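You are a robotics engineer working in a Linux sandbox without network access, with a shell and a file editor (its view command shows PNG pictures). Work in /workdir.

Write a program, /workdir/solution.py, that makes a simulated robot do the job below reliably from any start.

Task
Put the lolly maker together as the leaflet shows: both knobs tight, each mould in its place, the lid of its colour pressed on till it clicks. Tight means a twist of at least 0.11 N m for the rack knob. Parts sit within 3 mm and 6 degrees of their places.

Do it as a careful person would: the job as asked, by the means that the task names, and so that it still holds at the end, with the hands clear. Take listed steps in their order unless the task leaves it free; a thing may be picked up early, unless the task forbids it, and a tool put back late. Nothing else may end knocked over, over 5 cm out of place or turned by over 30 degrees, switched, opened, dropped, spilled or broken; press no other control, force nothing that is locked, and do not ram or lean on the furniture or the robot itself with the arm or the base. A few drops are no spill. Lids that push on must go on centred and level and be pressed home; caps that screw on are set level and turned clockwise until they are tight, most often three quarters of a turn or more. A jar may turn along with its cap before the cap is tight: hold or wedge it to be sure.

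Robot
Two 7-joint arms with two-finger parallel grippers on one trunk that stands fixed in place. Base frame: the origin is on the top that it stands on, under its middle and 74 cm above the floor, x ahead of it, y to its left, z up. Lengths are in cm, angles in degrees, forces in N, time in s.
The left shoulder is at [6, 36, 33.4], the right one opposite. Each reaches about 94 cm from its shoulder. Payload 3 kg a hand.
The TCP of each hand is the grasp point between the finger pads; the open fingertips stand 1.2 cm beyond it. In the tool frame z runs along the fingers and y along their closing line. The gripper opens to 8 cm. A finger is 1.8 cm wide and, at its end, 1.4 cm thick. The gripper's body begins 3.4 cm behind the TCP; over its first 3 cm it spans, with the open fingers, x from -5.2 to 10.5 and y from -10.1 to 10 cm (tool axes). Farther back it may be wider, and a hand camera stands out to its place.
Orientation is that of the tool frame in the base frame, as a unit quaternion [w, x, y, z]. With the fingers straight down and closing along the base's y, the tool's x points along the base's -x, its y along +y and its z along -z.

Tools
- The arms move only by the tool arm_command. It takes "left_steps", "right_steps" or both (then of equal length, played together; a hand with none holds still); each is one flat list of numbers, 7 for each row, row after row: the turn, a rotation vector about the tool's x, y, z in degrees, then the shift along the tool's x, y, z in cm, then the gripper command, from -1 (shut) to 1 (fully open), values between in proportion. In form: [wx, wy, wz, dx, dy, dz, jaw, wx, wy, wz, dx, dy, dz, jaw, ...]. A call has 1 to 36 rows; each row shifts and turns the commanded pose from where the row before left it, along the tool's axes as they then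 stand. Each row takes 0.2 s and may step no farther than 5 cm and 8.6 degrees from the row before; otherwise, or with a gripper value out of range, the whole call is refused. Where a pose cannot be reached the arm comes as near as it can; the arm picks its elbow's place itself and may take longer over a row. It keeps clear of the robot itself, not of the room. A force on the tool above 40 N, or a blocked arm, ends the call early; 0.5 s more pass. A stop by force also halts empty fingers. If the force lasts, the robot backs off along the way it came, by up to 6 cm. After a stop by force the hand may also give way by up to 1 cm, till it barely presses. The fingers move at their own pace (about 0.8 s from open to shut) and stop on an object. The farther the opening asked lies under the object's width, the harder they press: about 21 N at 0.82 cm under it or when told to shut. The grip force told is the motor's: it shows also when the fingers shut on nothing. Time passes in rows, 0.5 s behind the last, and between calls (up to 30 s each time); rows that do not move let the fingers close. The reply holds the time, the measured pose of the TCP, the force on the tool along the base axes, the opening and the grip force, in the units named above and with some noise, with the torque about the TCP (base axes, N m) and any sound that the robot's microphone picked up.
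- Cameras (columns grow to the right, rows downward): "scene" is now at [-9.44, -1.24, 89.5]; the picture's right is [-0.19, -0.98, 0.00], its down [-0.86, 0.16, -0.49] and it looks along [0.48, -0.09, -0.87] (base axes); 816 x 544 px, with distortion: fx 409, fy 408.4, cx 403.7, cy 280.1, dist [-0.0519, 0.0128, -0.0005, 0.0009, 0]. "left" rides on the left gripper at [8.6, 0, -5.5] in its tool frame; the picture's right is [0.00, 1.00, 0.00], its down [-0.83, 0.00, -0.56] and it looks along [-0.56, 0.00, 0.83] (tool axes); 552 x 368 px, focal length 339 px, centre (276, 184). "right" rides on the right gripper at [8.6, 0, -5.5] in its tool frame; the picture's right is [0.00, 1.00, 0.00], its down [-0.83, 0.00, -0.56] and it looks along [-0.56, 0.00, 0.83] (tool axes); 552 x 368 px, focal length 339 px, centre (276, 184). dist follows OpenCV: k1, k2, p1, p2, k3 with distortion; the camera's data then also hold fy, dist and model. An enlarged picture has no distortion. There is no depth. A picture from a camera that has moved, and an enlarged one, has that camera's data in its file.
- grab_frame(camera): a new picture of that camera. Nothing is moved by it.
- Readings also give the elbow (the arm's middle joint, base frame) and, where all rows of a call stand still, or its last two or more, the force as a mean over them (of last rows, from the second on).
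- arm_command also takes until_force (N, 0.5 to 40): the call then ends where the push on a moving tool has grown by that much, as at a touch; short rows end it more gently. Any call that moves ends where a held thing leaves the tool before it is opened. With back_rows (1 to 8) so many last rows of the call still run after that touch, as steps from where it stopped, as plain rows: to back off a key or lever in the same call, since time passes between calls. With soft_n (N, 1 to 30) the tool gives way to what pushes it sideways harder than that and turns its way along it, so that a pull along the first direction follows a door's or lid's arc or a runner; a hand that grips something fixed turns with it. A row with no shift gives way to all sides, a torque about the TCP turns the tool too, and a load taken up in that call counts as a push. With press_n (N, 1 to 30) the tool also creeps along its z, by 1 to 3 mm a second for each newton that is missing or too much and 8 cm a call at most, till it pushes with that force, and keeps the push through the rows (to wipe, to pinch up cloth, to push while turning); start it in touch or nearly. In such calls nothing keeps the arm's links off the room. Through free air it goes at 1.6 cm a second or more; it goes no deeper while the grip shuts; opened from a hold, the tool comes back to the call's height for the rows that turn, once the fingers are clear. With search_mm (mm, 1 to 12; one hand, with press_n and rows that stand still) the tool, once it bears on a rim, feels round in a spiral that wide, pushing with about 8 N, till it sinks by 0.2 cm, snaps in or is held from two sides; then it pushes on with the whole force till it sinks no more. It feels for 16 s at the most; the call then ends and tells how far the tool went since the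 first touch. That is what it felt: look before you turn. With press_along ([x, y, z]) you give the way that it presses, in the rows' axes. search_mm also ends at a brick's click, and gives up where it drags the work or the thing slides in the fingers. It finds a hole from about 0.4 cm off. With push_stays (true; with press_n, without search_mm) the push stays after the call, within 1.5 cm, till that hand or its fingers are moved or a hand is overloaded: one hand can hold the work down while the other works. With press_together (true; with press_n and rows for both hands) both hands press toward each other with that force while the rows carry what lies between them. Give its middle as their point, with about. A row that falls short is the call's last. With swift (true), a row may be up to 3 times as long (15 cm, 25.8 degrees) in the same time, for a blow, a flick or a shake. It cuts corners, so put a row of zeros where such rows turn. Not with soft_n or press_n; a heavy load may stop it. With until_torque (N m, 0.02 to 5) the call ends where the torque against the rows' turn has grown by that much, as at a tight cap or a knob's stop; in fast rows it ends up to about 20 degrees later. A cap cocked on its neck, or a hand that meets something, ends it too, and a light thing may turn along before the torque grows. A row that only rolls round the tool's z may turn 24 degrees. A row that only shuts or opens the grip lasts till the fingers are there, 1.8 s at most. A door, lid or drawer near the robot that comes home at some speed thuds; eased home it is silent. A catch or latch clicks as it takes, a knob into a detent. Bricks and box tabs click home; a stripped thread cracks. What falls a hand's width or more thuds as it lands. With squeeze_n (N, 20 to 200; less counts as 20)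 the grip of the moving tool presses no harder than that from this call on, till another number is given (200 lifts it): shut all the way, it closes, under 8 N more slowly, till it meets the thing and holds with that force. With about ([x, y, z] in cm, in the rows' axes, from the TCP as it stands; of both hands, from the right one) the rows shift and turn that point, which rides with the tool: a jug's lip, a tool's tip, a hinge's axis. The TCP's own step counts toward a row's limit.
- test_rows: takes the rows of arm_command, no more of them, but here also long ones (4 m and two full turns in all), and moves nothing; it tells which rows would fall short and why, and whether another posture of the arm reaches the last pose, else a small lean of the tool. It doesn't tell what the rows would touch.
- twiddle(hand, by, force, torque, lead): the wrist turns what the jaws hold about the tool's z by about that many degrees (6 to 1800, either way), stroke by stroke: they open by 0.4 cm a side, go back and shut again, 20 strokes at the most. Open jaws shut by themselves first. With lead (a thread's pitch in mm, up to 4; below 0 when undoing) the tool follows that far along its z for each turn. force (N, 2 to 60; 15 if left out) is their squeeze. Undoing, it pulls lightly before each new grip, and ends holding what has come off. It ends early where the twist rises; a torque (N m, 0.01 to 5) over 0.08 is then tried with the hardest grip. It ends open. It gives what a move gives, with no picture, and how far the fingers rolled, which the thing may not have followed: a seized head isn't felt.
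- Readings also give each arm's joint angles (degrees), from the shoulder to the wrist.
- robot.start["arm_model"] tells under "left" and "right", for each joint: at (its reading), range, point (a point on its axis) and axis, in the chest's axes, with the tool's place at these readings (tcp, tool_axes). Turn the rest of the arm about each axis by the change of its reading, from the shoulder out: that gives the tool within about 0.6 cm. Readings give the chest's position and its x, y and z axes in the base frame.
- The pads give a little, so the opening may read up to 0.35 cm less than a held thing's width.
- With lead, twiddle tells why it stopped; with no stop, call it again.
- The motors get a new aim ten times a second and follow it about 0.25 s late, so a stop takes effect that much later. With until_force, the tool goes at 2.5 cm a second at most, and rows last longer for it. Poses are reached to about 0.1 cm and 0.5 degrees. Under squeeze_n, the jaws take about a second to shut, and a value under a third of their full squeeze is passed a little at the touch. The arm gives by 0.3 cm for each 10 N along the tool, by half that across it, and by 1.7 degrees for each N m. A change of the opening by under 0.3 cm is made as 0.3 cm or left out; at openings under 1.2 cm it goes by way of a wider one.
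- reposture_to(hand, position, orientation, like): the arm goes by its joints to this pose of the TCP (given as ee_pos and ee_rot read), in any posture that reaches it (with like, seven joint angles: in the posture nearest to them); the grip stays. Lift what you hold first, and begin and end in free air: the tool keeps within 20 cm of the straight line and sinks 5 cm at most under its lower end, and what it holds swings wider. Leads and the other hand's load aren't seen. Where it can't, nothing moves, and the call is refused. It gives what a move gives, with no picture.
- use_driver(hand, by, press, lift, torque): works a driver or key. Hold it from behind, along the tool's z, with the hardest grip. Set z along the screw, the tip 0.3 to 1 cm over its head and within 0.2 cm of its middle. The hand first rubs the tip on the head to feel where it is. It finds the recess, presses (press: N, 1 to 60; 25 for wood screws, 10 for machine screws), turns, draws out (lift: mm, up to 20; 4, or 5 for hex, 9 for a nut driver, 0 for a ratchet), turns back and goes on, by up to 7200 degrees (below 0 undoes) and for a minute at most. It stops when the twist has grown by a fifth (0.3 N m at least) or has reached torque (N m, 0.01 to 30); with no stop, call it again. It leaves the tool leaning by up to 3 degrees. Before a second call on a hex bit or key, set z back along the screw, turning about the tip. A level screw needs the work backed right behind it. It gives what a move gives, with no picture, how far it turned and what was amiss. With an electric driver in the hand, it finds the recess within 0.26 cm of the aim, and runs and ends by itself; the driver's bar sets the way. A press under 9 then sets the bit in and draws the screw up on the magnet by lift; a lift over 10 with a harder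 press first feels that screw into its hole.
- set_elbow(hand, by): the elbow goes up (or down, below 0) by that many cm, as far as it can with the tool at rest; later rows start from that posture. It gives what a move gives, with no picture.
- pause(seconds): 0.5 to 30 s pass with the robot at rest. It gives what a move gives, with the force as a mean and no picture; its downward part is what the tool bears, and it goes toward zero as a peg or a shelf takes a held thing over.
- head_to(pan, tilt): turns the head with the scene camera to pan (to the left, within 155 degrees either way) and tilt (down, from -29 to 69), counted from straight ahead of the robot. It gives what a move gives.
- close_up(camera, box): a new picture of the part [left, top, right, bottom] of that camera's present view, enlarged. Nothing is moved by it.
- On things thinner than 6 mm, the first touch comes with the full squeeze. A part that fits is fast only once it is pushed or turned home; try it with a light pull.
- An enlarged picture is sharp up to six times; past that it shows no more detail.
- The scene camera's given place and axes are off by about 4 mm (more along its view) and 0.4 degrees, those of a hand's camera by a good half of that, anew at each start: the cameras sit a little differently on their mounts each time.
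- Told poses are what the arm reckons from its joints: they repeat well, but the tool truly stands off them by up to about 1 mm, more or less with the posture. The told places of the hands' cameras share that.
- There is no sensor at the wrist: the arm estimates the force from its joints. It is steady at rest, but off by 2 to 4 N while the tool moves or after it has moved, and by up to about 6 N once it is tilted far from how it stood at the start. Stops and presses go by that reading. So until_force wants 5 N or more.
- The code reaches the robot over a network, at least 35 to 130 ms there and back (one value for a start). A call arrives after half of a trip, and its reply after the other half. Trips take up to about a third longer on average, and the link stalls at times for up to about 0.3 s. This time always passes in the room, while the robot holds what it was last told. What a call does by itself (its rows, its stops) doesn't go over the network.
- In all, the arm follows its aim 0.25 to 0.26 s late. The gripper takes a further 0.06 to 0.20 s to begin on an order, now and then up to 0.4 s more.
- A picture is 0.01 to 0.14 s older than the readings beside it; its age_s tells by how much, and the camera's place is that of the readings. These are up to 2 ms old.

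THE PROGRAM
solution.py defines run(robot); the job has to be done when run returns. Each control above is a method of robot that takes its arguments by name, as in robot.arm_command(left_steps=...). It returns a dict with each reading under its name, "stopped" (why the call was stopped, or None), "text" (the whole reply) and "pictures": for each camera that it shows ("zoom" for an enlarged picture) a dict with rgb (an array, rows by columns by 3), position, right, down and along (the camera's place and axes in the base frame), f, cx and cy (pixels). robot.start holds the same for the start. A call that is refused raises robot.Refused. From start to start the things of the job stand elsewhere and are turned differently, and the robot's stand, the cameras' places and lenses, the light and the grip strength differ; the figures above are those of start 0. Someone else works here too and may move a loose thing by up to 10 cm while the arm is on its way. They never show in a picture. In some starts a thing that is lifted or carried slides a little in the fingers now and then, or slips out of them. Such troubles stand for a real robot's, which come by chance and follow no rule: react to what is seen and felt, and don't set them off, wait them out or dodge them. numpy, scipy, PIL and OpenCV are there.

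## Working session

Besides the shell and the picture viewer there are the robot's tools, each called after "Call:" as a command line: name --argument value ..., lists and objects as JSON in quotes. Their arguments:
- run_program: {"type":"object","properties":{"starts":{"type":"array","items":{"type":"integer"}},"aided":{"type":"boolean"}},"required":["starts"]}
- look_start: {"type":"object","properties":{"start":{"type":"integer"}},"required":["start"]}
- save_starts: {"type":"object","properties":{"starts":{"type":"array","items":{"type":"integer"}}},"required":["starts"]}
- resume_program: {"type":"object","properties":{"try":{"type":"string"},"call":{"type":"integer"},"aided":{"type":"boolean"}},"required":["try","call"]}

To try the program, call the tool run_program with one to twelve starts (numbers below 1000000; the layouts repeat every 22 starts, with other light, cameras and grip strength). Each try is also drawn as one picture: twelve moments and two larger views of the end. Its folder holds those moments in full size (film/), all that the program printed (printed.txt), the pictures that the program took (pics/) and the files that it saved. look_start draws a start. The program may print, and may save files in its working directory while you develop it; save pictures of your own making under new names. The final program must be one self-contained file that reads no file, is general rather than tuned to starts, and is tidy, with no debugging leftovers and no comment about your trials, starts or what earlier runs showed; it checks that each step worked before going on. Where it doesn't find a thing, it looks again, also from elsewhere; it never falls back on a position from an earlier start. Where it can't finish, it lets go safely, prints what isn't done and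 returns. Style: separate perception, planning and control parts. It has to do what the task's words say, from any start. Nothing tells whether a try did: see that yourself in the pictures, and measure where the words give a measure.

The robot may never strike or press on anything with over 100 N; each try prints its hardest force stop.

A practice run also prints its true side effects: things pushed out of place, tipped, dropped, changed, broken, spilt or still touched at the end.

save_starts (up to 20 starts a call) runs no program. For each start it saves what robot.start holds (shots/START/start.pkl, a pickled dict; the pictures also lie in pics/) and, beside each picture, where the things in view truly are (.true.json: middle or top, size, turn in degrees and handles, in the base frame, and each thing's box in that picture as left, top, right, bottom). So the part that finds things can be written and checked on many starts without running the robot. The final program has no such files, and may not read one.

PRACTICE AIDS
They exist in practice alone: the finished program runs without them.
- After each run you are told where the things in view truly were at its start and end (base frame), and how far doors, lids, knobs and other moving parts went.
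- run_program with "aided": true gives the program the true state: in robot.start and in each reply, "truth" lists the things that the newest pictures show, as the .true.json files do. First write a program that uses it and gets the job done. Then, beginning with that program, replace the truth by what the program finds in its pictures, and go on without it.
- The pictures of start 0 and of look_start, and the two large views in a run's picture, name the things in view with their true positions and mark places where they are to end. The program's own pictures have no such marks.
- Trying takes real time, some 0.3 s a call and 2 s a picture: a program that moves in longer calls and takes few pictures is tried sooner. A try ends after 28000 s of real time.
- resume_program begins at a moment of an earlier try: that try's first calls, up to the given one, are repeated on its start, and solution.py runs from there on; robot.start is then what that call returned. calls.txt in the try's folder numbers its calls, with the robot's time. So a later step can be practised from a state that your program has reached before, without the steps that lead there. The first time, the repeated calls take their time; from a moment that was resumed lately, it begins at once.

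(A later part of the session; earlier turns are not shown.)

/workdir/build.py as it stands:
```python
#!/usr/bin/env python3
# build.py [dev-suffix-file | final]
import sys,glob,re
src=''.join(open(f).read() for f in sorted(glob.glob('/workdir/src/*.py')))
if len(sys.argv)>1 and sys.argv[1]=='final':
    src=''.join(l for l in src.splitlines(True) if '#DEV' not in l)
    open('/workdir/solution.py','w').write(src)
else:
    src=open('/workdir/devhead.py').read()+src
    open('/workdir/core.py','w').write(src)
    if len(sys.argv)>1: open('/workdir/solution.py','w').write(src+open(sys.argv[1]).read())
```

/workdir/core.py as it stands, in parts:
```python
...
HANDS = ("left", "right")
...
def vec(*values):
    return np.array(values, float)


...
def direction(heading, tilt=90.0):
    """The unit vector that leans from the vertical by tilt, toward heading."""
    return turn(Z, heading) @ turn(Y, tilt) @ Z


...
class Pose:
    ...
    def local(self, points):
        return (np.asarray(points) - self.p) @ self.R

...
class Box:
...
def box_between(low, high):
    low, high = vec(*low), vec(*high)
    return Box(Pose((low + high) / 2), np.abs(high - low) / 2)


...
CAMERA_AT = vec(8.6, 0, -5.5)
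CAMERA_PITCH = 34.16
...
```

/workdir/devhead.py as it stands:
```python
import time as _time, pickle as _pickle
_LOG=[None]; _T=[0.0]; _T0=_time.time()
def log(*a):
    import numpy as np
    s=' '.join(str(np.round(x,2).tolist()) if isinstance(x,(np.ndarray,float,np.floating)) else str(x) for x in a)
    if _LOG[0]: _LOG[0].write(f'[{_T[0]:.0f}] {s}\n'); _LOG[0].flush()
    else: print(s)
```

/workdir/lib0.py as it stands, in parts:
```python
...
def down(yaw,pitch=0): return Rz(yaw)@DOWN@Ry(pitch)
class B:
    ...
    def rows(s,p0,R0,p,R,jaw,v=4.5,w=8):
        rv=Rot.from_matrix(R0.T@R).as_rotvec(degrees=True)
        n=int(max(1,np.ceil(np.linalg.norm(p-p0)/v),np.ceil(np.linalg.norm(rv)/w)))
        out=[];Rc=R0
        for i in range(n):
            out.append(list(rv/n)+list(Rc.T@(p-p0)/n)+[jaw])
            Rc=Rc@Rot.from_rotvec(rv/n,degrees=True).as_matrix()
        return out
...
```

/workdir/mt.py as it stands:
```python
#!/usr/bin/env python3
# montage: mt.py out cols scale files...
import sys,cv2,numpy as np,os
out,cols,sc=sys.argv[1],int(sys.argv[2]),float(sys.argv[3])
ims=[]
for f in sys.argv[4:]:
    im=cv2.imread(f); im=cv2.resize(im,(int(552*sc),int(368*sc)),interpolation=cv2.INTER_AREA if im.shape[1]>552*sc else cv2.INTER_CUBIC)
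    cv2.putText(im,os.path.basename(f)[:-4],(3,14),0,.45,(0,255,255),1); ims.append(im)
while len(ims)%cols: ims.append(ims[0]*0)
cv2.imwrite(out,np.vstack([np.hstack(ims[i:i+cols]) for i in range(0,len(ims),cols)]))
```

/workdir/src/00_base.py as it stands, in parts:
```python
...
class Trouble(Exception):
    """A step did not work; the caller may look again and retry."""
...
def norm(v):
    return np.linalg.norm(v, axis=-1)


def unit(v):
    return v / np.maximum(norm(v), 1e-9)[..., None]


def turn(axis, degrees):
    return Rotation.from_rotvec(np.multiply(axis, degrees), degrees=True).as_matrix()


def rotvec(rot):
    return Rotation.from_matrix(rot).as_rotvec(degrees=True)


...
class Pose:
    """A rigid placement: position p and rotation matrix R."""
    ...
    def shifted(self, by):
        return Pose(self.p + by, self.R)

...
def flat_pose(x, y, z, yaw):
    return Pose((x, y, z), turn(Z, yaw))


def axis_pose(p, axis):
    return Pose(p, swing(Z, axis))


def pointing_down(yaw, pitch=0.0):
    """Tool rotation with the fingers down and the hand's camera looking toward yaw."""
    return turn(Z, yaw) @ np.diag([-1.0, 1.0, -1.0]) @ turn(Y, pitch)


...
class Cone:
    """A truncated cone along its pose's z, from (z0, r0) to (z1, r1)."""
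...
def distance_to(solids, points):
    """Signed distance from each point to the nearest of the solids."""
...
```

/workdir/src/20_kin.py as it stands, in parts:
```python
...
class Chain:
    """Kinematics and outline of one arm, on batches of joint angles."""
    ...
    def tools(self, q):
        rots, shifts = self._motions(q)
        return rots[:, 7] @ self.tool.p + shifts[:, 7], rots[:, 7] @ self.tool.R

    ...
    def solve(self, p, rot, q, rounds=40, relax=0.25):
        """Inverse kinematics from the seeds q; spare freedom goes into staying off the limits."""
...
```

```bash
cd /workdir; cat >> src/20_kin.py <<'E'


MAST = [Cone(axis_pose((0, 0, 0), Z), 0, 6.0, 8, 6.0), Cone(axis_pose((0, 0, 0), unit(vec(-0.15, 0, 1))), 0, 5.0, 95, 5.0)]


class Space:
    """What one arm has to keep clear of while the other one stands still."""

    def __init__(self, chain, solids, other_chain, other_q, load=None):
        self.chain, self.solids = chain, list(solids) + MAST
        self.other, self.other_radii = other_chain.balls(other_q)[0], other_chain.radii
        self.load = np.zeros((0, 4)) if load is None else load
        self.moving = chain.link >= 2
        self.outer, self.inner = chain.link >= 5, chain.link <= 2

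    def clearance(self, q, hand=True):
        """The least room (cm) round the arm in each posture; hand=False leaves the gripper to a finer check."""
        chain = self.chain
        balls = chain.balls(q)
        own = self._apart(balls[:, self.outer], chain.radii[self.outer], balls[:, self.inner], chain.radii[self.inner])
        other = self._apart(balls[:, self.moving], chain.radii[self.moving], self.other[None], self.other_radii)
        chosen = self.moving & (hand | (chain.link < 7))
        balls, radii = balls[:, chosen], chain.radii[chosen]
        if hand and len(self.load):
            p, rot = chain.tools(q)
            balls = np.concatenate([balls, p[:, None] + self.load[:, :3] @ np.swapaxes(rot, 1, 2)], 1)
            radii = np.concatenate([radii, self.load[:, 3]])
        room = (np.minimum(distance_to(self.solids, balls), balls[..., 2]) - radii).min(1)
        return np.minimum(room, np.minimum(own + 1.5, other))

    @staticmethod
    def _apart(a, a_radii, b, b_radii):
        square = (a * a).sum(-1)[:, :, None] + (b * b).sum(-1)[:, None] - 2 * a @ np.swapaxes(b, 1, 2)
        return (np.sqrt(np.maximum(square, 0)) - a_radii[:, None] - b_radii).min((1, 2))

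    def postures(self, poses, now, hand=True):
        """For each tool pose the best posture and its cost (infinite where there is none)."""
        chain = self.chain
        p, rot = np.array([pose.p for pose in poses]), np.array([pose.R for pose in poses])
        seeds = chain.seeds(p, rot, now)
        each = seeds.shape[1]
        q, solved = chain.solve(np.repeat(p, each, 0), np.repeat(rot, each, 0), seeds.reshape(-1, 7))
        cost = np.full(len(q), np.inf)
        if solved.any():
            cost[solved] = self.cost(q[solved], now, hand)
        best = cost.reshape(-1, each).argmin(1) + np.arange(len(poses)) * each
        return q[best], cost[best]

    def cost(self, q, now, hand=True):
        room, margin = self.clearance(q, hand), self.chain.margin(q)
        cost = (12 / (margin + 1) + 3 / np.maximum(room, 0.1) + np.abs(q - now) @ vec(1, 1, 1, 1, 1, 1, 0.6) / 400
                + np.maximum(np.abs(q[:, [2, 4]]) - 60, 0).sum(1) / 100)
        return np.where((room > 1.0) & (margin > 2.5), cost, np.inf)

    def follow(self, q, poses):
        """The postures that carry on from q through the tool poses, or None if the arm cannot follow."""
        trail = []
        for pose in poses:
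            after, solved = self.chain.solve(pose.p[None], pose.R[None], q[None], rounds=14, relax=0.03)
            if not solved[0] or np.abs(after[0] - q).max() > 30:
                return None
            q = after[0]
            trail.append(q)
        return np.array(trail)

    def path(self, start, goal, wanted=2.5):
        """Waypoints from one posture to another, or None."""
        ends = self.clearance(np.array([start, goal])) - 0.2

        def is_free(a, b):
            steps = np.linspace(a, b, int(np.abs(b - a).max() / 2.5) + 2)
            eased = [end + np.abs(steps - q).max(1) / 12 for end, q in zip(ends, (start, goal))]
            return (self.clearance(steps) >= np.minimum(wanted, np.minimum(*eased))).all()

        if is_free(start, goal):
            return [goal]
        route = self._over(start, goal, is_free) or self._explore(start, goal, is_free)
        if route is None:
            return None
        short = [route[0]]
        while len(route) > 1:
            route = route[max(k for k in range(1, len(route)) if k == 1 or is_free(route[0], route[k])):]
            short.append(route[0])
        return short[1:]

    def _over(self, start, goal, is_free):
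        """Tries the plain detours: up, across and down."""
        def raised(q, by):
            pose = self.chain.pose(q)
            return self.chain.solve(pose.p[None] + by * Z, pose.R[None], q[None], rounds=14, relax=0.03)[0][0]

        middle = (start + goal) / 2
        for by in (4, 8, 14, 22):
            for vias in ([raised(middle, by)], [raised(start, by), raised(goal, by)],
                         [raised(start, by), raised(middle, by), raised(goal, by)]):
                route = [start, *vias, goal]
                if all(is_free(a, b) for a, b in itertools.pairwise(route)):
                    return route
        return None

    def _explore(self, start, goal, is_free):
        """Grows a tree of free moves from both ends until they meet."""
        random = np.random.default_rng(0)
        low = np.maximum(np.minimum(start, goal) - 45, self.chain.low + 4)
        high = np.minimum(np.maximum(start, goal) + 45, self.chain.high - 4)
        trees = [[[start]], [[goal]]]
        for k in range(800):
            grown, waiting = trees[k % 2], trees[1 - k % 2]
            aim = random.uniform(low, high)
            branch = min(grown, key=lambda b: norm(b[-1] - aim))
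            new = branch[-1] + unit(aim - branch[-1]) * min(45, norm(aim - branch[-1]))
            if is_free(branch[-1], new):
                grown.append(branch + [new])
                facing = min(waiting, key=lambda b: norm(b[-1] - new))
                if is_free(new, facing[-1]):
                    return (grown[-1] + facing[::-1])[::1 if k % 2 == 0 else -1]
        return None
E
cat > src/30_control.py <<'E'


# ======================================================================
# Control
# ======================================================================

def other_hand(hand):
    return HANDS[1 - HANDS.index(hand)]


class Arms:
    """Moves the two arms and keeps their latest readings."""

    def __init__(self, robot):
        self.robot, self.reply = robot, robot.start
        chest = vec(*robot.start["chest position"])
        self.chains = {hand: Chain(robot.start["arm_model"][hand], chest) for hand in HANDS}
        self.jaw = {hand: self.gap(hand) / 4 - 1 for hand in HANDS}

    def pose(self, hand):
        w, x, y, z = self.reply[f"{hand}_ee_rot"]
        return Pose(self.reply[f"{hand}_ee_pos"], Rotation.from_quat((x, y, z, w)).as_matrix())

    def joints(self, hand):
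        return vec(*self.reply[f"{hand}_joint angles"])

    def gap(self, hand):
        return self.reply[f"{hand}_finger_gap"]

    def force(self, hand):
        return vec(*self.reply[f"{hand}_contact_force"])

    def call(self, name, **arguments):
        """Runs one control and returns why it stopped early, if it did."""
        try:
            reply = getattr(self.robot, name)(**arguments)
        except self.robot.Refused as refusal:
            raise Trouble(f"{name} was refused: {refusal}") from None
        self.reply = reply
        _T[0] = reply["t"]; _extra = {k: v for k, v in reply.items() if k not in self.robot.start and "joints allow" not in k and k != "truth"}  #DEV
        if reply["stopped"] or _extra: log("   ", name, "STOP" if reply["stopped"] else "", reply["stopped"] or "", _extra)  #DEV
        return reply["stopped"]

    def rows_to(self, hand, goal, step, turn_step=6.0):
        """Rows along the straight line from the present pose to the goal."""
        start = self.pose(hand)
        whole_turn, whole_shift = rotvec(start.R.T @ goal.R), goal.p - start.p
        count = int(max(1, np.ceil(norm(whole_shift) / step), np.ceil(norm(whole_turn) / turn_step)))
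        return [[*(whole_turn / count), *(whole_shift / count @ start.R @ turn(whole_turn, k / count)), self.jaw[hand]]
                for k in range(count)]

    def still_rows(self, hand, count):
        return [[0, 0, 0, 0, 0, 0, self.jaw[hand]]] * count

    def play(self, hand, rows, **options):
        for first in range(0, len(rows), 36):
            steps = [float(value) for row in rows[first:first + 36] for value in row]
            stopped = self.call("arm_command", **{f"{hand}_steps": steps}, **options)
            if stopped:
                return stopped
        return None

    def move(self, hand, goal, step=2.0, **options):
        return self.play(hand, self.rows_to(hand, goal, step), **options)

    def settle(self, hand, goal, within=0.04, degrees=0.2):
        """Trims the pose with small moves until it is the goal."""
        for _ in range(4):
            pose = self.pose(hand)
            if norm(goal.p - pose.p) < within and norm(rotvec(pose.R.T @ goal.R)) < degrees:
                break
            self.play(hand, self.rows_to(hand, goal, 1.0) + self.still_rows(hand, 1))

    def falls_short(self, hand, goal):
        """Why the robot could not move straight to the goal, or None."""
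        steps = [float(value) for row in self.rows_to(hand, goal, 2.0)[:36] for value in row]
        return self.robot.test_rows(**{f"{hand}_steps": steps}).get(f"{hand} hand would fall short")

    def set_gap(self, hand, gap):
        self.jaw[hand] = float(np.clip(gap / 4 - 1, -1, 1))
        self.play(hand, self.still_rows(hand, 1))

    def take_posture(self, hand, q):
        """Goes by the joints, in pieces short enough to keep to the straight way between two postures."""
        chain, start = self.chains[hand], self.joints(hand)
        pieces = int(np.max(np.abs(q - start) / (35, 30, 45, 35, 60, 45, 120))) + 1
        for via in np.linspace(start, q, pieces + 1)[1:]:
            pose = chain.pose(via)
            x, y, z, w = Rotation.from_matrix(pose.R).as_quat().tolist()
            stopped = self.call("reposture_to", hand=hand, position=pose.p.tolist(), orientation=[w, x, y, z],
                                like=via.tolist())
            if np.abs(self.joints(hand) - via).max() > 3: log("    posture differs", via, self.joints(hand))  #DEV
            if stopped:
                return stopped
        return None
E
cat > d1.py <<'E'

def run(robot):
    _LOG[0]=open('log.txt','w')
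    A=Arms(robot)
    leaf=[Box(flat_pose(26,23,13,53),(22,8,13))]
    def space(h): return Space(A.chains[h],leaf,A.chains[other_hand(h)],A.joints(other_hand(h)))
    def goto(h,pose):
        s=space(h); q,c=s.postures([pose],A.joints(h)); log(h,'goto',pose.p,q[0],c[0])
        for w in s.path(A.joints(h),q[0]): A.take_posture(h,w)
        log('   err',A.pose(h).p-pose.p,rotvec(pose.R.T@A.pose(h).R),A.joints(h))
    # settle test
    g=Pose((52,25,25),pointing_down(0)); goto('left',g)
    for d in ([.05,0,0],[0,.05,0],[0,0,.05],[.1,0,0],[0,-.1,0],[.3,.3,0],[0,0,-1],[0,0,-3]):
        g=g.shifted(vec(*d))
        for k in range(3):
            A.play('left',A.rows_to('left',g,1.0)+A.still_rows('left',1)); log(d,A.pose('left').p-g.p,rotvec(g.R.T@A.pose('left').R),A.force('left'))
    # hand-over tests
    for between,dist,gaps in ((115,4.3,(0.4,2.5)),(90,3.4,(3.0,4.5))):
        A.set_gap('left',gaps[0]);A.set_gap('right',gaps[1])
        G=Pose((52,3,25),pointing_down(-90,-between/2))
        ax=G.R@turn(Y,-(180-between))@Z
        goto('left',G)
        for roll in (0,90,180):
            Rr=pointing_down(90,-between/2)@turn(Z,roll)
            log('axis check',ax,Rr[:,2])
            goto('right',Pose(G.p+ax*(dist+9),Rr))
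            for dd in (dist+2,dist,dist-1.5):
                log(between,roll,dd,A.falls_short('right',Pose(G.p+ax*dd,Rr)))
            A.move('right',Pose(G.p+ax*dist,Rr),until_force=8); log('  reached',A.pose('right').p-(G.p+ax*dist))
            if roll==0: robot.close_up(camera='scene',box=[260,90,440,210])
            A.move('right',Pose(G.p+ax*(dist+12),Rr))
E
./build.py d1.py
```

```text
(no output)
```

Call:
run_program --starts '[0]'

```text
start 0: the program ran to its end; ended at 95 s after 72 calls; force stops 0; side effects: none; picture: runs/009_start0/film.png
truly, at the start (base frame, cm): lolly stand middle [46.5, 0.4, 3.0], turned 40.0 degrees; mould rack middle [22.3, -17.3, 2.2], turned 45.0 degrees; red lolly mould middle [28.1, -24.9, 4.1], turned 45.0 degrees; yellow lolly mould middle [47.3, -14.2, 3.3], turned 116.0 degrees; green lolly mould middle [31.0, -35.1, 4.1], turned 155.0 degrees; green lolly mould middle [18.2, -7.6, 3.3], turned -63.0 degrees; red lolly mould middle [29.1, -42.7, 1.5], turned 43.0 degrees; yellow lolly mould middle [55.4, -11.6, 3.3], turned 75.0 degrees; rack knob middle [78.0, 12.1, 1.6], turned 1.0 degrees; rack knob middle [80.3, 17.8, 1.6], turned 35.0 degrees; red lolly lid middle [70.6, 22.3, 5.5], turned 47.0 degrees; yellow lolly lid middle [71.3, 1.1, 2.3], turned 147.0 degrees; green lolly lid middle [70.2, 32.9, 5.5], turned 47.0 degrees; green lolly lid middle [77.0, 33.0, 3.1], turned -106.0 degrees; red lolly lid middle [65.1, 27.3, 5.5], turned 47.0 degrees; yellow lolly lid middle [75.7, 27.8, 5.5], turned 47.0 degrees
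truly, at the end (base frame, cm): lolly stand middle [46.5, 0.4, 3.0], turned 40.0 degrees; mould rack middle [22.3, -17.3, 2.2], turned 45.0 degrees; red lolly mould middle [28.1, -24.9, 4.1], turned 45.0 degrees; yellow lolly mould middle [47.3, -14.2, 3.3], turned 116.0 degrees; green lolly mould middle [31.0, -35.1, 4.1], turned 155.0 degrees; green lolly mould middle [18.2, -7.6, 3.3], turned -63.0 degrees; red lolly mould middle [29.1, -42.7, 1.5], turned 43.0 degrees; yellow lolly mould middle [55.4, -11.6, 3.3], turned 75.0 degrees; rack knob middle [78.0, 12.1, 1.6], turned 1.0 degrees; rack knob middle [80.3, 17.8, 1.6], turned 35.0 degrees; red lolly lid middle [70.6, 22.3, 5.5], turned 47.0 degrees; yellow lolly lid middle [71.3, 1.1, 2.3], turned 147.0 degrees; green lolly lid middle [70.2, 32.9, 5.5], turned 47.0 degrees; green lolly lid middle [77.0, 33.0, 3.1], turned -106.0 degrees; red lolly lid middle [65.1, 27.3, 5.5], turned 47.0 degrees; yellow lolly lid middle [75.7, 27.8, 5.5], turned 47.0 degrees
```

```bash
cd /workdir; cat $(ls -d runs/* | tail -1)/log.txt | cut -c1-260
```

```text
[0] left goto [52.0, 25.0, 25.0] [9.91, -6.33, 3.54, 139.1, 0.53, 47.22, 13.07] 1.08
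[1]    err [0.04, -0.01, -0.02] [-0.11, 0.11, 0.11] [8.7, -6.3, 4.7, 139.0, 0.6, 47.3, 13.0]
[2] [0.05, 0, 0] [-0.02, 0.02, -0.01] [0.0, 0.0, 0.11] [0.6, 1.2, -0.7]
[3] [0.05, 0, 0] [-0.02, 0.02, -0.01] [0.0, 0.0, -0.46] [0.5, 0.6, -0.1]
[4] [0.05, 0, 0] [-0.02, 0.02, -0.01] [0.0, 0.0, 0.11] [0.1, 0.6, -0.6]
[5] [0, 0.05, 0] [-0.02, -0.03, -0.01] [0.0, 0.0, 0.11] [0.1, 0.7, -0.5]
[6] [0, 0.05, 0] [0.04, -0.03, 0.03] [0.0, 0.0, 0.11] [-0.8, -0.6, -0.7]
[7] [0, 0.05, 0] [0.04, -0.03, 0.03] [0.0, 0.0, 0.11] [-0.8, -0.6, -0.6]
[8] [0, 0, 0.05] [-0.05, 0.08, 0.01] [0.0, 0.0, 0.11] [-0.2, -1.0, -0.6]
[9] [0, 0, 0.05] [0.03, -0.03, -0.01] [0.0, 0.0, -0.46] [0.1, -0.8, -0.3]
[10] [0, 0, 0.05] [-0.02, -0.02, 0.0] [0.0, 0.0, 0.11] [0.0, 0.8, 0.0]
[11] [0.1, 0, 0] [-0.02, -0.06, -0.02] [0.0, 0.0, 0.11] [-0.7, 1.2, -0.4]
[12] [0.1, 0, 0] [-0.01, 0.05, -0.03] [0.0, 0.0, 0.11] [-0.5, 0.8, -0.4]
[13] [0.1, 0, 0] [0.01, 0.07, 0.09] [0.0, 0.0, 0.11] [-0.2, 0.9, -0.7]
[14] [0, -0.1, 0] [0.06, -0.07, -0.02] [0.0, 0.0, -0.34] [-0.6, -0.1, -0.2]
[15] [0, -0.1, 0] [-0.03, -0.03, -0.03] [0.0, 0.0, 0.11] [-0.5, 0.6, -0.9]
[16] [0, -0.1, 0] [-0.04, 0.07, -0.01] [0.0, 0.0, 0.11] [-0.1, -0.2, -0.9]
[17] [0.3, 0.3, 0] [-0.01, -0.01, -0.03] [0.0, 0.0, 0.11] [-1.2, -0.6, -1.6]
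[18] [0.3, 0.3, 0] [0.03, -0.04, 0.05] [0.0, 0.0, -0.46] [-1.8, -0.1, -1.3]
[18] [0.3, 0.3, 0] [0.07, 0.06, 0.03] [0.0, 0.0, 0.11] [-0.5, -1.3, -0.8]
[20] [0, 0, -1] [-0.01, -0.05, -0.02] [0.0, 0.0, 0.11] [1.3, -0.4, 0.0]
[21] [0, 0, -1] [-0.01, -0.05, -0.01] [0.0, 0.0, 0.11] [1.2, -0.4, 0.0]
[22] [0, 0, -1] [0.02, 0.06, -0.02] [0.0, 0.0, 0.11] [1.1, -0.2, 0.1]
[23] [0, 0, -3] [-0.02, 0.02, 0.02] [0.0, 0.0, -0.34] [0.3, -1.3, 0.0]
[24] [0, 0, -3] [-0.03, 0.03, 0.03] [0.0, 0.0, 0.11] [0.5, -0.5, -0.3]
[25] [0, 0, -3] [-0.04, -0.08, 0.05] [0.0, 0.0, 0.11] [0.1, -0.7, -0.7]
[26]     arm_command   {'left_mean force': [0.13, -0.75, -0.66], 'right_mean force': [0.38, 1.19, 0.24]}
[28]     arm_command   {'left_mean force': [0.12, -0.73, -0.68], 'right_mean force': [0.38, 1.19, 0.22]}
[28] left goto [52.0, 3.0, 25.0] [15.62, 6.21, 9.93, 132.24, 82.78, 49.21, -128.33] 1.53
[33]     posture differs [15.62, 6.21, 9.93, 132.24, 82.78, 49.21, -128.33] [12.0, 6.3, 13.6, 132.1, 82.1, 48.9, -128.0]
[33]    err [0.03, -0.01, 0.05] [0.04, 0.2, 0.07] [12.0, 6.3, 13.6, 132.1, 82.1, 48.9, -128.0]
[33] axis check [0.0, -0.84, 0.54] [0.0, 0.84, -0.54]
[33] right goto [52.0, -8.22, 32.15] [13.33, -4.39, 4.85, 134.7, 73.68, 56.99, -120.07] 1.16
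[35]     posture differs [11.61, -6.09, 4.97, 130.95, 37.29, 58.79, -52.79] [16.5, -6.0, 0.3, 130.9, 36.6, 58.6, -52.2]
[37]     posture differs [13.33, -4.39, 4.85, 134.7, 73.68, 56.99, -120.07] [20.2, -4.4, -1.8, 134.8, 73.3, 56.5, -119.9]
[37]    err [-0.04, 0.01, -0.04] [-0.07, 0.09, 0.04] [20.2, -4.4, -1.8, 134.8, 73.3, 56.5, -119.9]
[37] 115 0 6.3 None
[37] 115 0 4.3 None
[37] 115 0 2.8 None
[42]   reached [0.09, -0.0, 0.08]
[44] axis check [0.0, -0.84, 0.54] [0.0, 0.84, -0.54]
[44] right goto [52.0, -8.22, 32.15] [21.06, -4.39, -2.72, 134.73, 73.28, 56.49, -29.92] 0.93
[46]     posture differs [21.06, -4.39, -2.72, 134.73, 73.28, 56.49, -29.92] [18.0, -4.3, 0.2, 134.6, 73.4, 57.0, -29.9]
[46]    err [0.0, -0.03, 0.04] [-0.14, 0.2, 0.11] [18.0, -4.3, 0.2, 134.6, 73.4, 57.0, -29.9]
[46] 115 90 6.3 None
[46] 115 90 4.3 None
[46] 115 90 2.8 None
[51]   reached [0.05, -0.0, -0.05]
[53] axis check [0.0, -0.84, 0.54] [0.0, 0.84, -0.54]
[53] right goto [52.0, -8.22, 32.15] [13.37, -4.38, 4.8, 134.68, 73.67, 56.99, 59.94] 0.91
[56]    err [0.03, -0.02, -0.02] [-0.04, -0.2, 0.07] [16.0, -4.4, 2.2, 134.7, 73.4, 56.7, 60.2]
[56] 115 180 6.3 None
[56] 115 180 4.3 None
[56] 115 180 2.8 None
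[60]   reached [-0.05, -0.03, 0.02]
[63]     arm_command   {'left_mean force': [-0.1, 1.61, -2.48], 'right_mean force': [0.22, 2.12, -3.17]}
[64]     arm_command   {'left_mean force': [-0.1, 1.6, -2.47], 'right_mean force': [0.24, 2.12, -3.16]}
[64] left goto [52.0, 3.0, 25.0] [13.27, 4.92, 15.89, 131.57, 67.43, 40.6, -113.81] 0.84
[65]    err [0.02, -0.05, -0.02] [0.11, 0.03, 0.04] [14.7, 5.0, 14.4, 131.5, 67.4, 40.8, -113.8]
[65] axis check [0.0, -0.71, 0.71] [0.0, 0.71, -0.71]
[65] right goto [52.0, -5.77, 33.77] [18.32, -5.52, 5.97, 131.28, 58.56, 49.8, -103.76] 1.07
[70]    err [-0.04, 0.02, -0.04] [0.15, -0.08, -0.06] [20.7, -5.6, 3.7, 131.5, 58.5, 49.4, -103.7]
[70] 90 0 5.4 None
[70] 90 0 3.4 None
[70] 90 0 1.9 None
[75]   reached [0.0, -0.04, 0.07]
[77] axis check [0.0, -0.71, 0.71] [0.0, 0.71, -0.71]
[77] right goto [52.0, -5.77, 33.77] [19.29, -5.51, 5.03, 131.28, 58.47, 49.73, -13.7] 1.06
[80]    err [-0.04, 0.02, -0.03] [-0.03, 0.08, 0.41] [17.5, -5.6, 6.8, 131.4, 58.7, 49.8, -13.5]
[80] 90 90 5.4 None
[80] 90 90 3.4 None
[80] 90 90 1.9 None
[84]   reached [0.06, -0.02, 0.05]
[86] axis check [0.0, -0.71, 0.71] [0.0, 0.71, -0.71]
[86] right goto [52.0, -5.77, 33.77] [16.65, -5.52, 7.59, 131.25, 58.7, 49.92, 76.17] 0.89
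[88]    err [0.0, 0.03, -0.03] [0.0, -0.28, -0.0] [14.4, -5.5, 9.9, 131.2, 58.7, 50.0, 76.2]
[88] 90 180 5.4 None
[88] 90 180 3.4 None
[88] 90 180 1.9 None
[93]   reached [-0.01, 0.04, 0.07]
```

```bash
cd /workdir
cat > d2.py <<'E'

def viewing(target, heading, elevation, distance):
    rot = pointing_down(heading, elevation - 90 + CAMERA_PITCH)
    return Pose(target - direction(heading, 90 + elevation) * distance - rot @ CAMERA_AT, rot)
def run(robot):
    _LOG[0]=open('log.txt','w')
    A=Arms(robot); data={'truth':robot.start['truth']}
    solids=[Box(flat_pose(26,23,13,50),(24,10,14)),box_between((-10,-60,0),(110,70,9.6))]
    def space(h): return Space(A.chains[h],solids,A.chains[other_hand(h)],A.joints(other_hand(h)))
    def goq(h,q):
        p=space(h).path(A.joints(h),q)
        if p is None: log('no path'); return False
        for w in p: A.take_posture(h,w)
        return True
    def goto(h,poses,extra=0):
        q,c=space(h).postures(poses,A.joints(h)); c=c+extra; k=c.argmin(); log(h,'goto',poses[k].p,q[k],c[k])
        return np.isfinite(c[k]) and goq(h,q[k])
    def park(h): goq(h,vec(-30,-15,0,105,0,88,-20))
    def shot(name,h,box=None):
        r=robot.grab_frame(camera=h) if box is None else robot.close_up(camera=h,box=box)
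        data[name]=dict(list(r['pictures'].values())[0],cam=h)
    def zoom(name,h,P,w):
        t=A.pose(h); c=Pose(t(CAMERA_AT),t.R@turn(Y,-CAMERA_PITCH)); x,y,z=c.local(P)
        u,v=276+339*y/z,184-339*x/z; hw=min(276,max(46,339*w/z/2)); hh=hw*2/3
        u=np.clip(u,hw,552-hw); v=np.clip(v,hh,368-hh)
        shot(name,h,[float(u-hw),float(v-hh),float(u+hw),float(v+hh)])
    park('left'); park('right')
    shot('scene','scene')
    T=flat_pose(0,0,0,45)
    S=vec(*[t for t in data['truth'] if t['name']=='lolly stand'][0]['centre'])*(1,1,0)
    syaw=[t for t in data['truth'] if t['name']=='lolly stand'][0]['yaw']
    for h,us in (('right',(0,25)),('left',(48,70))):
        for u in us:
            ps=[(hd,el) for hd in (135,-45,45,225) for el in (85,75,65)]
            goto(h,[viewing(T((u,-35,0)),hd,el,42) for hd,el in ps],np.array([(85-el)*.05+(hd in (45,225)) for hd,el in ps]))
            shot(f'survey{u}',h)
        if h=='right':
            goto(h,[viewing(vec(28,20,10),135,50,45)]); shot('leaflet',h)
        for k in range(4):
            if goto(h,[viewing(S,syaw+45+90*k,55.84,d) for d in (30,34,38)],np.arange(3)): zoom(f'cal_{h}{k}',h,S,36)
        for i,t in enumerate(data['truth']):
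            P=vec(*t['centre'])
            if (t['tilt'] or 'knob' in t['name'] or i in (1,3,4,14)) and (h=='right')==('mould' in t['name']):
                ps=[(hd,el) for hd in range(0,360,45) for el in (85,70,55)]
                if goto(h,[viewing(P,hd,el,26) for hd,el in ps],np.array([(85-el)*.05 for hd,el in ps])):
                    zoom(f'look{i}',h,P,36 if i==1 else 18)
        park(h)
    _pickle.dump(data,open('data.pkl','wb'))
    log('real',_time.time()-_T0)
E
./build.py d2.py
```

```text
(no output)
```

Call:
run_program --starts '[13]' --aided true

```text
start 13: the program ran to its end; ended at 93 s after 71 calls; force stops 0; side effects: none; picture: runs/010_start13/film.png
truly, at the start (base frame, cm): lolly stand middle [48.8, 1.4, 3.0], turned 59.0 degrees; mould rack middle [21.4, -15.6, 2.2], turned 48.0 degrees; red lolly mould middle [27.0, -25.3, 4.1], turned 44.0 degrees; yellow lolly mould middle [40.6, -15.6, 4.1], turned -130.0 degrees; green lolly mould middle [52.7, -16.7, 3.3], turned -69.0 degrees; green lolly mould middle [44.7, -24.1, 1.5], turned 63.0 degrees; red lolly mould middle [37.2, -35.3, 3.3], turned 121.0 degrees; yellow lolly mould middle [32.5, -17.4, 4.1], turned 48.0 degrees; rack knob middle [76.5, 36.7, 1.6], turned -95.0 degrees; rack knob middle [64.8, -5.5, 0.8], turned 22.0 degrees; red lolly lid middle [74.7, 18.8, 2.5], turned 39.0 degrees; yellow lolly lid middle [80.0, 18.4, 3.1], turned 158.0 degrees; green lolly lid middle [72.7, 29.9, 3.1], turned -147.0 degrees; green lolly lid middle [63.4, 15.3, 5.4], turned 160.0 degrees; red lolly lid middle [66.0, 28.9, 5.5], turned 41.0 degrees; yellow lolly lid middle [78.1, 26.4, 5.5], turned 78.0 degrees
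truly, at the end (base frame, cm): lolly stand middle [48.8, 1.4, 3.0], turned 59.0 degrees; mould rack middle [21.4, -15.6, 2.2], turned 48.0 degrees; red lolly mould middle [27.0, -25.3, 4.1], turned 44.0 degrees; yellow lolly mould middle [40.6, -15.6, 4.1], turned -130.0 degrees; green lolly mould middle [52.7, -16.7, 3.3], turned -69.0 degrees; green lolly mould middle [44.7, -24.1, 1.5], turned 63.0 degrees; red lolly mould middle [37.2, -35.3, 3.3], turned 121.0 degrees; yellow lolly mould middle [32.5, -17.4, 4.1], turned 48.0 degrees; rack knob middle [76.5, 36.7, 1.6], turned -95.0 degrees; rack knob middle [64.8, -5.5, 0.8], turned 22.0 degrees; red lolly lid middle [74.7, 18.8, 2.5], turned 39.0 degrees; yellow lolly lid middle [80.0, 18.4, 3.1], turned 158.0 degrees; green lolly lid middle [72.7, 29.9, 3.1], turned -147.0 degrees; green lolly lid middle [63.4, 15.3, 5.4], turned 160.0 degrees; red lolly lid middle [66.0, 28.9, 5.5], turned 41.0 degrees; yellow lolly lid middle [78.1, 26.4, 5.5], turned 78.0 degrees
```

```bash
cd /workdir; R=$(ls -d runs/* | tail -1); grep -v differs $R/log.txt | cut -c1-160; ./mt.py v/a.png 5 .6 $(ls $R/pics/*.png | tail -n +4)
```

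```text
[7] right goto [25.58, -25.58, 32.85] [-1.37, -53.41, 7.19, 162.32, 26.62, 92.05, 42.83] 1.83
[12] right goto [43.25, -7.9, 32.85] [18.66, -8.51, 7.91, 129.45, 30.33, 71.79, 58.43] 0.74
[15] right goto [42.01, 5.99, 39.88] [27.44, -1.61, 19.84, 110.6, 6.76, 70.8, -89.94] 0.77
[21] right goto [50.79, -6.6, 19.32] [24.48, 9.23, 8.8, 129.38, -2.11, 41.53, -69.24] 0.86
[22] right goto [56.8, 3.39, 19.32] [21.28, 26.24, 18.18, 105.06, -10.32, 50.31, -149.67] 0.86
[25] right goto [46.81, 9.4, 19.32] [100.28, 34.65, -57.64, 111.18, 36.15, 54.48, 100.88] 2.17
[34] right goto [40.8, -0.59, 19.32] [66.39, 3.63, -20.85, 137.24, 2.04, 39.38, 30.02] 1.3
[39] right goto [23.96, -15.6, 19.11] [51.95, -21.67, -14.67, 162.59, 14.32, 62.27, 30.01] 1.65
[40] right goto [43.16, -15.6, 21.01] [49.07, 4.75, -25.35, 130.33, 13.75, 73.09, 16.04] 0.8
[42] right goto [55.26, -16.7, 20.21] [41.59, 23.97, -26.02, 106.03, 17.66, 81.74, 7.79] 0.68
[44] right goto [47.26, -24.1, 18.41] [40.71, 9.85, -27.72, 128.57, 11.01, 71.84, 6.02] 0.81
[50] left goto [59.52, 8.37, 32.85] [29.59, 29.91, 0.64, 74.59, -7.68, 103.74, -14.73] 0.96
[54] left goto [71.03, 27.97, 32.55] [9.88, 30.89, 0.81, 73.83, -11.1, 91.28, -33.06] 1.17
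[56] left goto [50.79, -6.6, 19.32] [-12.59, 41.84, 64.28, 108.5, -44.35, 59.28, -184.93] 1.6
[61] left goto [56.8, 3.39, 19.32] [-11.04, 27.05, 46.8, 113.65, -25.63, 50.03, -116.42] 0.82
[64] left goto [46.81, 9.4, 19.32] [-7.99, 2.69, 40.98, 139.02, -2.8, 38.98, -40.87] 1.29
[66] left goto [40.8, -0.59, 19.32] [8.91, 5.87, 37.41, 135.49, -5.55, 39.97, 64.44] 0.98
[70] left goto [76.5, 39.26, 18.51] [-20.58, 40.76, 15.03, 83.74, 21.51, 62.86, 70.33] 1.13
[73] left goto [66.61, -3.69, 17.71] [13.84, 49.05, 19.2, 71.18, 14.15, 71.01, 67.08] 0.93
[76] left goto [74.7, 21.36, 19.41] [9.13, 34.71, -3.62, 91.58, 38.04, 56.79, 73.98] 0.88
[79] left goto [80.0, 20.96, 20.01] [8.09, 44.61, -3.68, 74.13, 35.9, 63.33, 78.41] 0.74
[81] left goto [72.7, 32.46, 20.01] [0.03, 30.61, -4.14, 96.57, 36.52, 60.54, 65.85] 0.7
[82] left goto [65.21, 17.11, 22.31] [10.83, 28.62, -0.02, 94.12, 24.55, 76.0, 45.81] 0.61
[85] left goto [67.81, 30.71, 22.41] [-0.88, 31.44, -0.38, 88.72, 20.08, 82.29, 37.05] 0.57
[87] left goto [78.1, 28.96, 22.41] [-0.25, 38.32, -0.81, 80.71, 32.95, 65.48, 73.92] 0.74
[93] real 71.5
```

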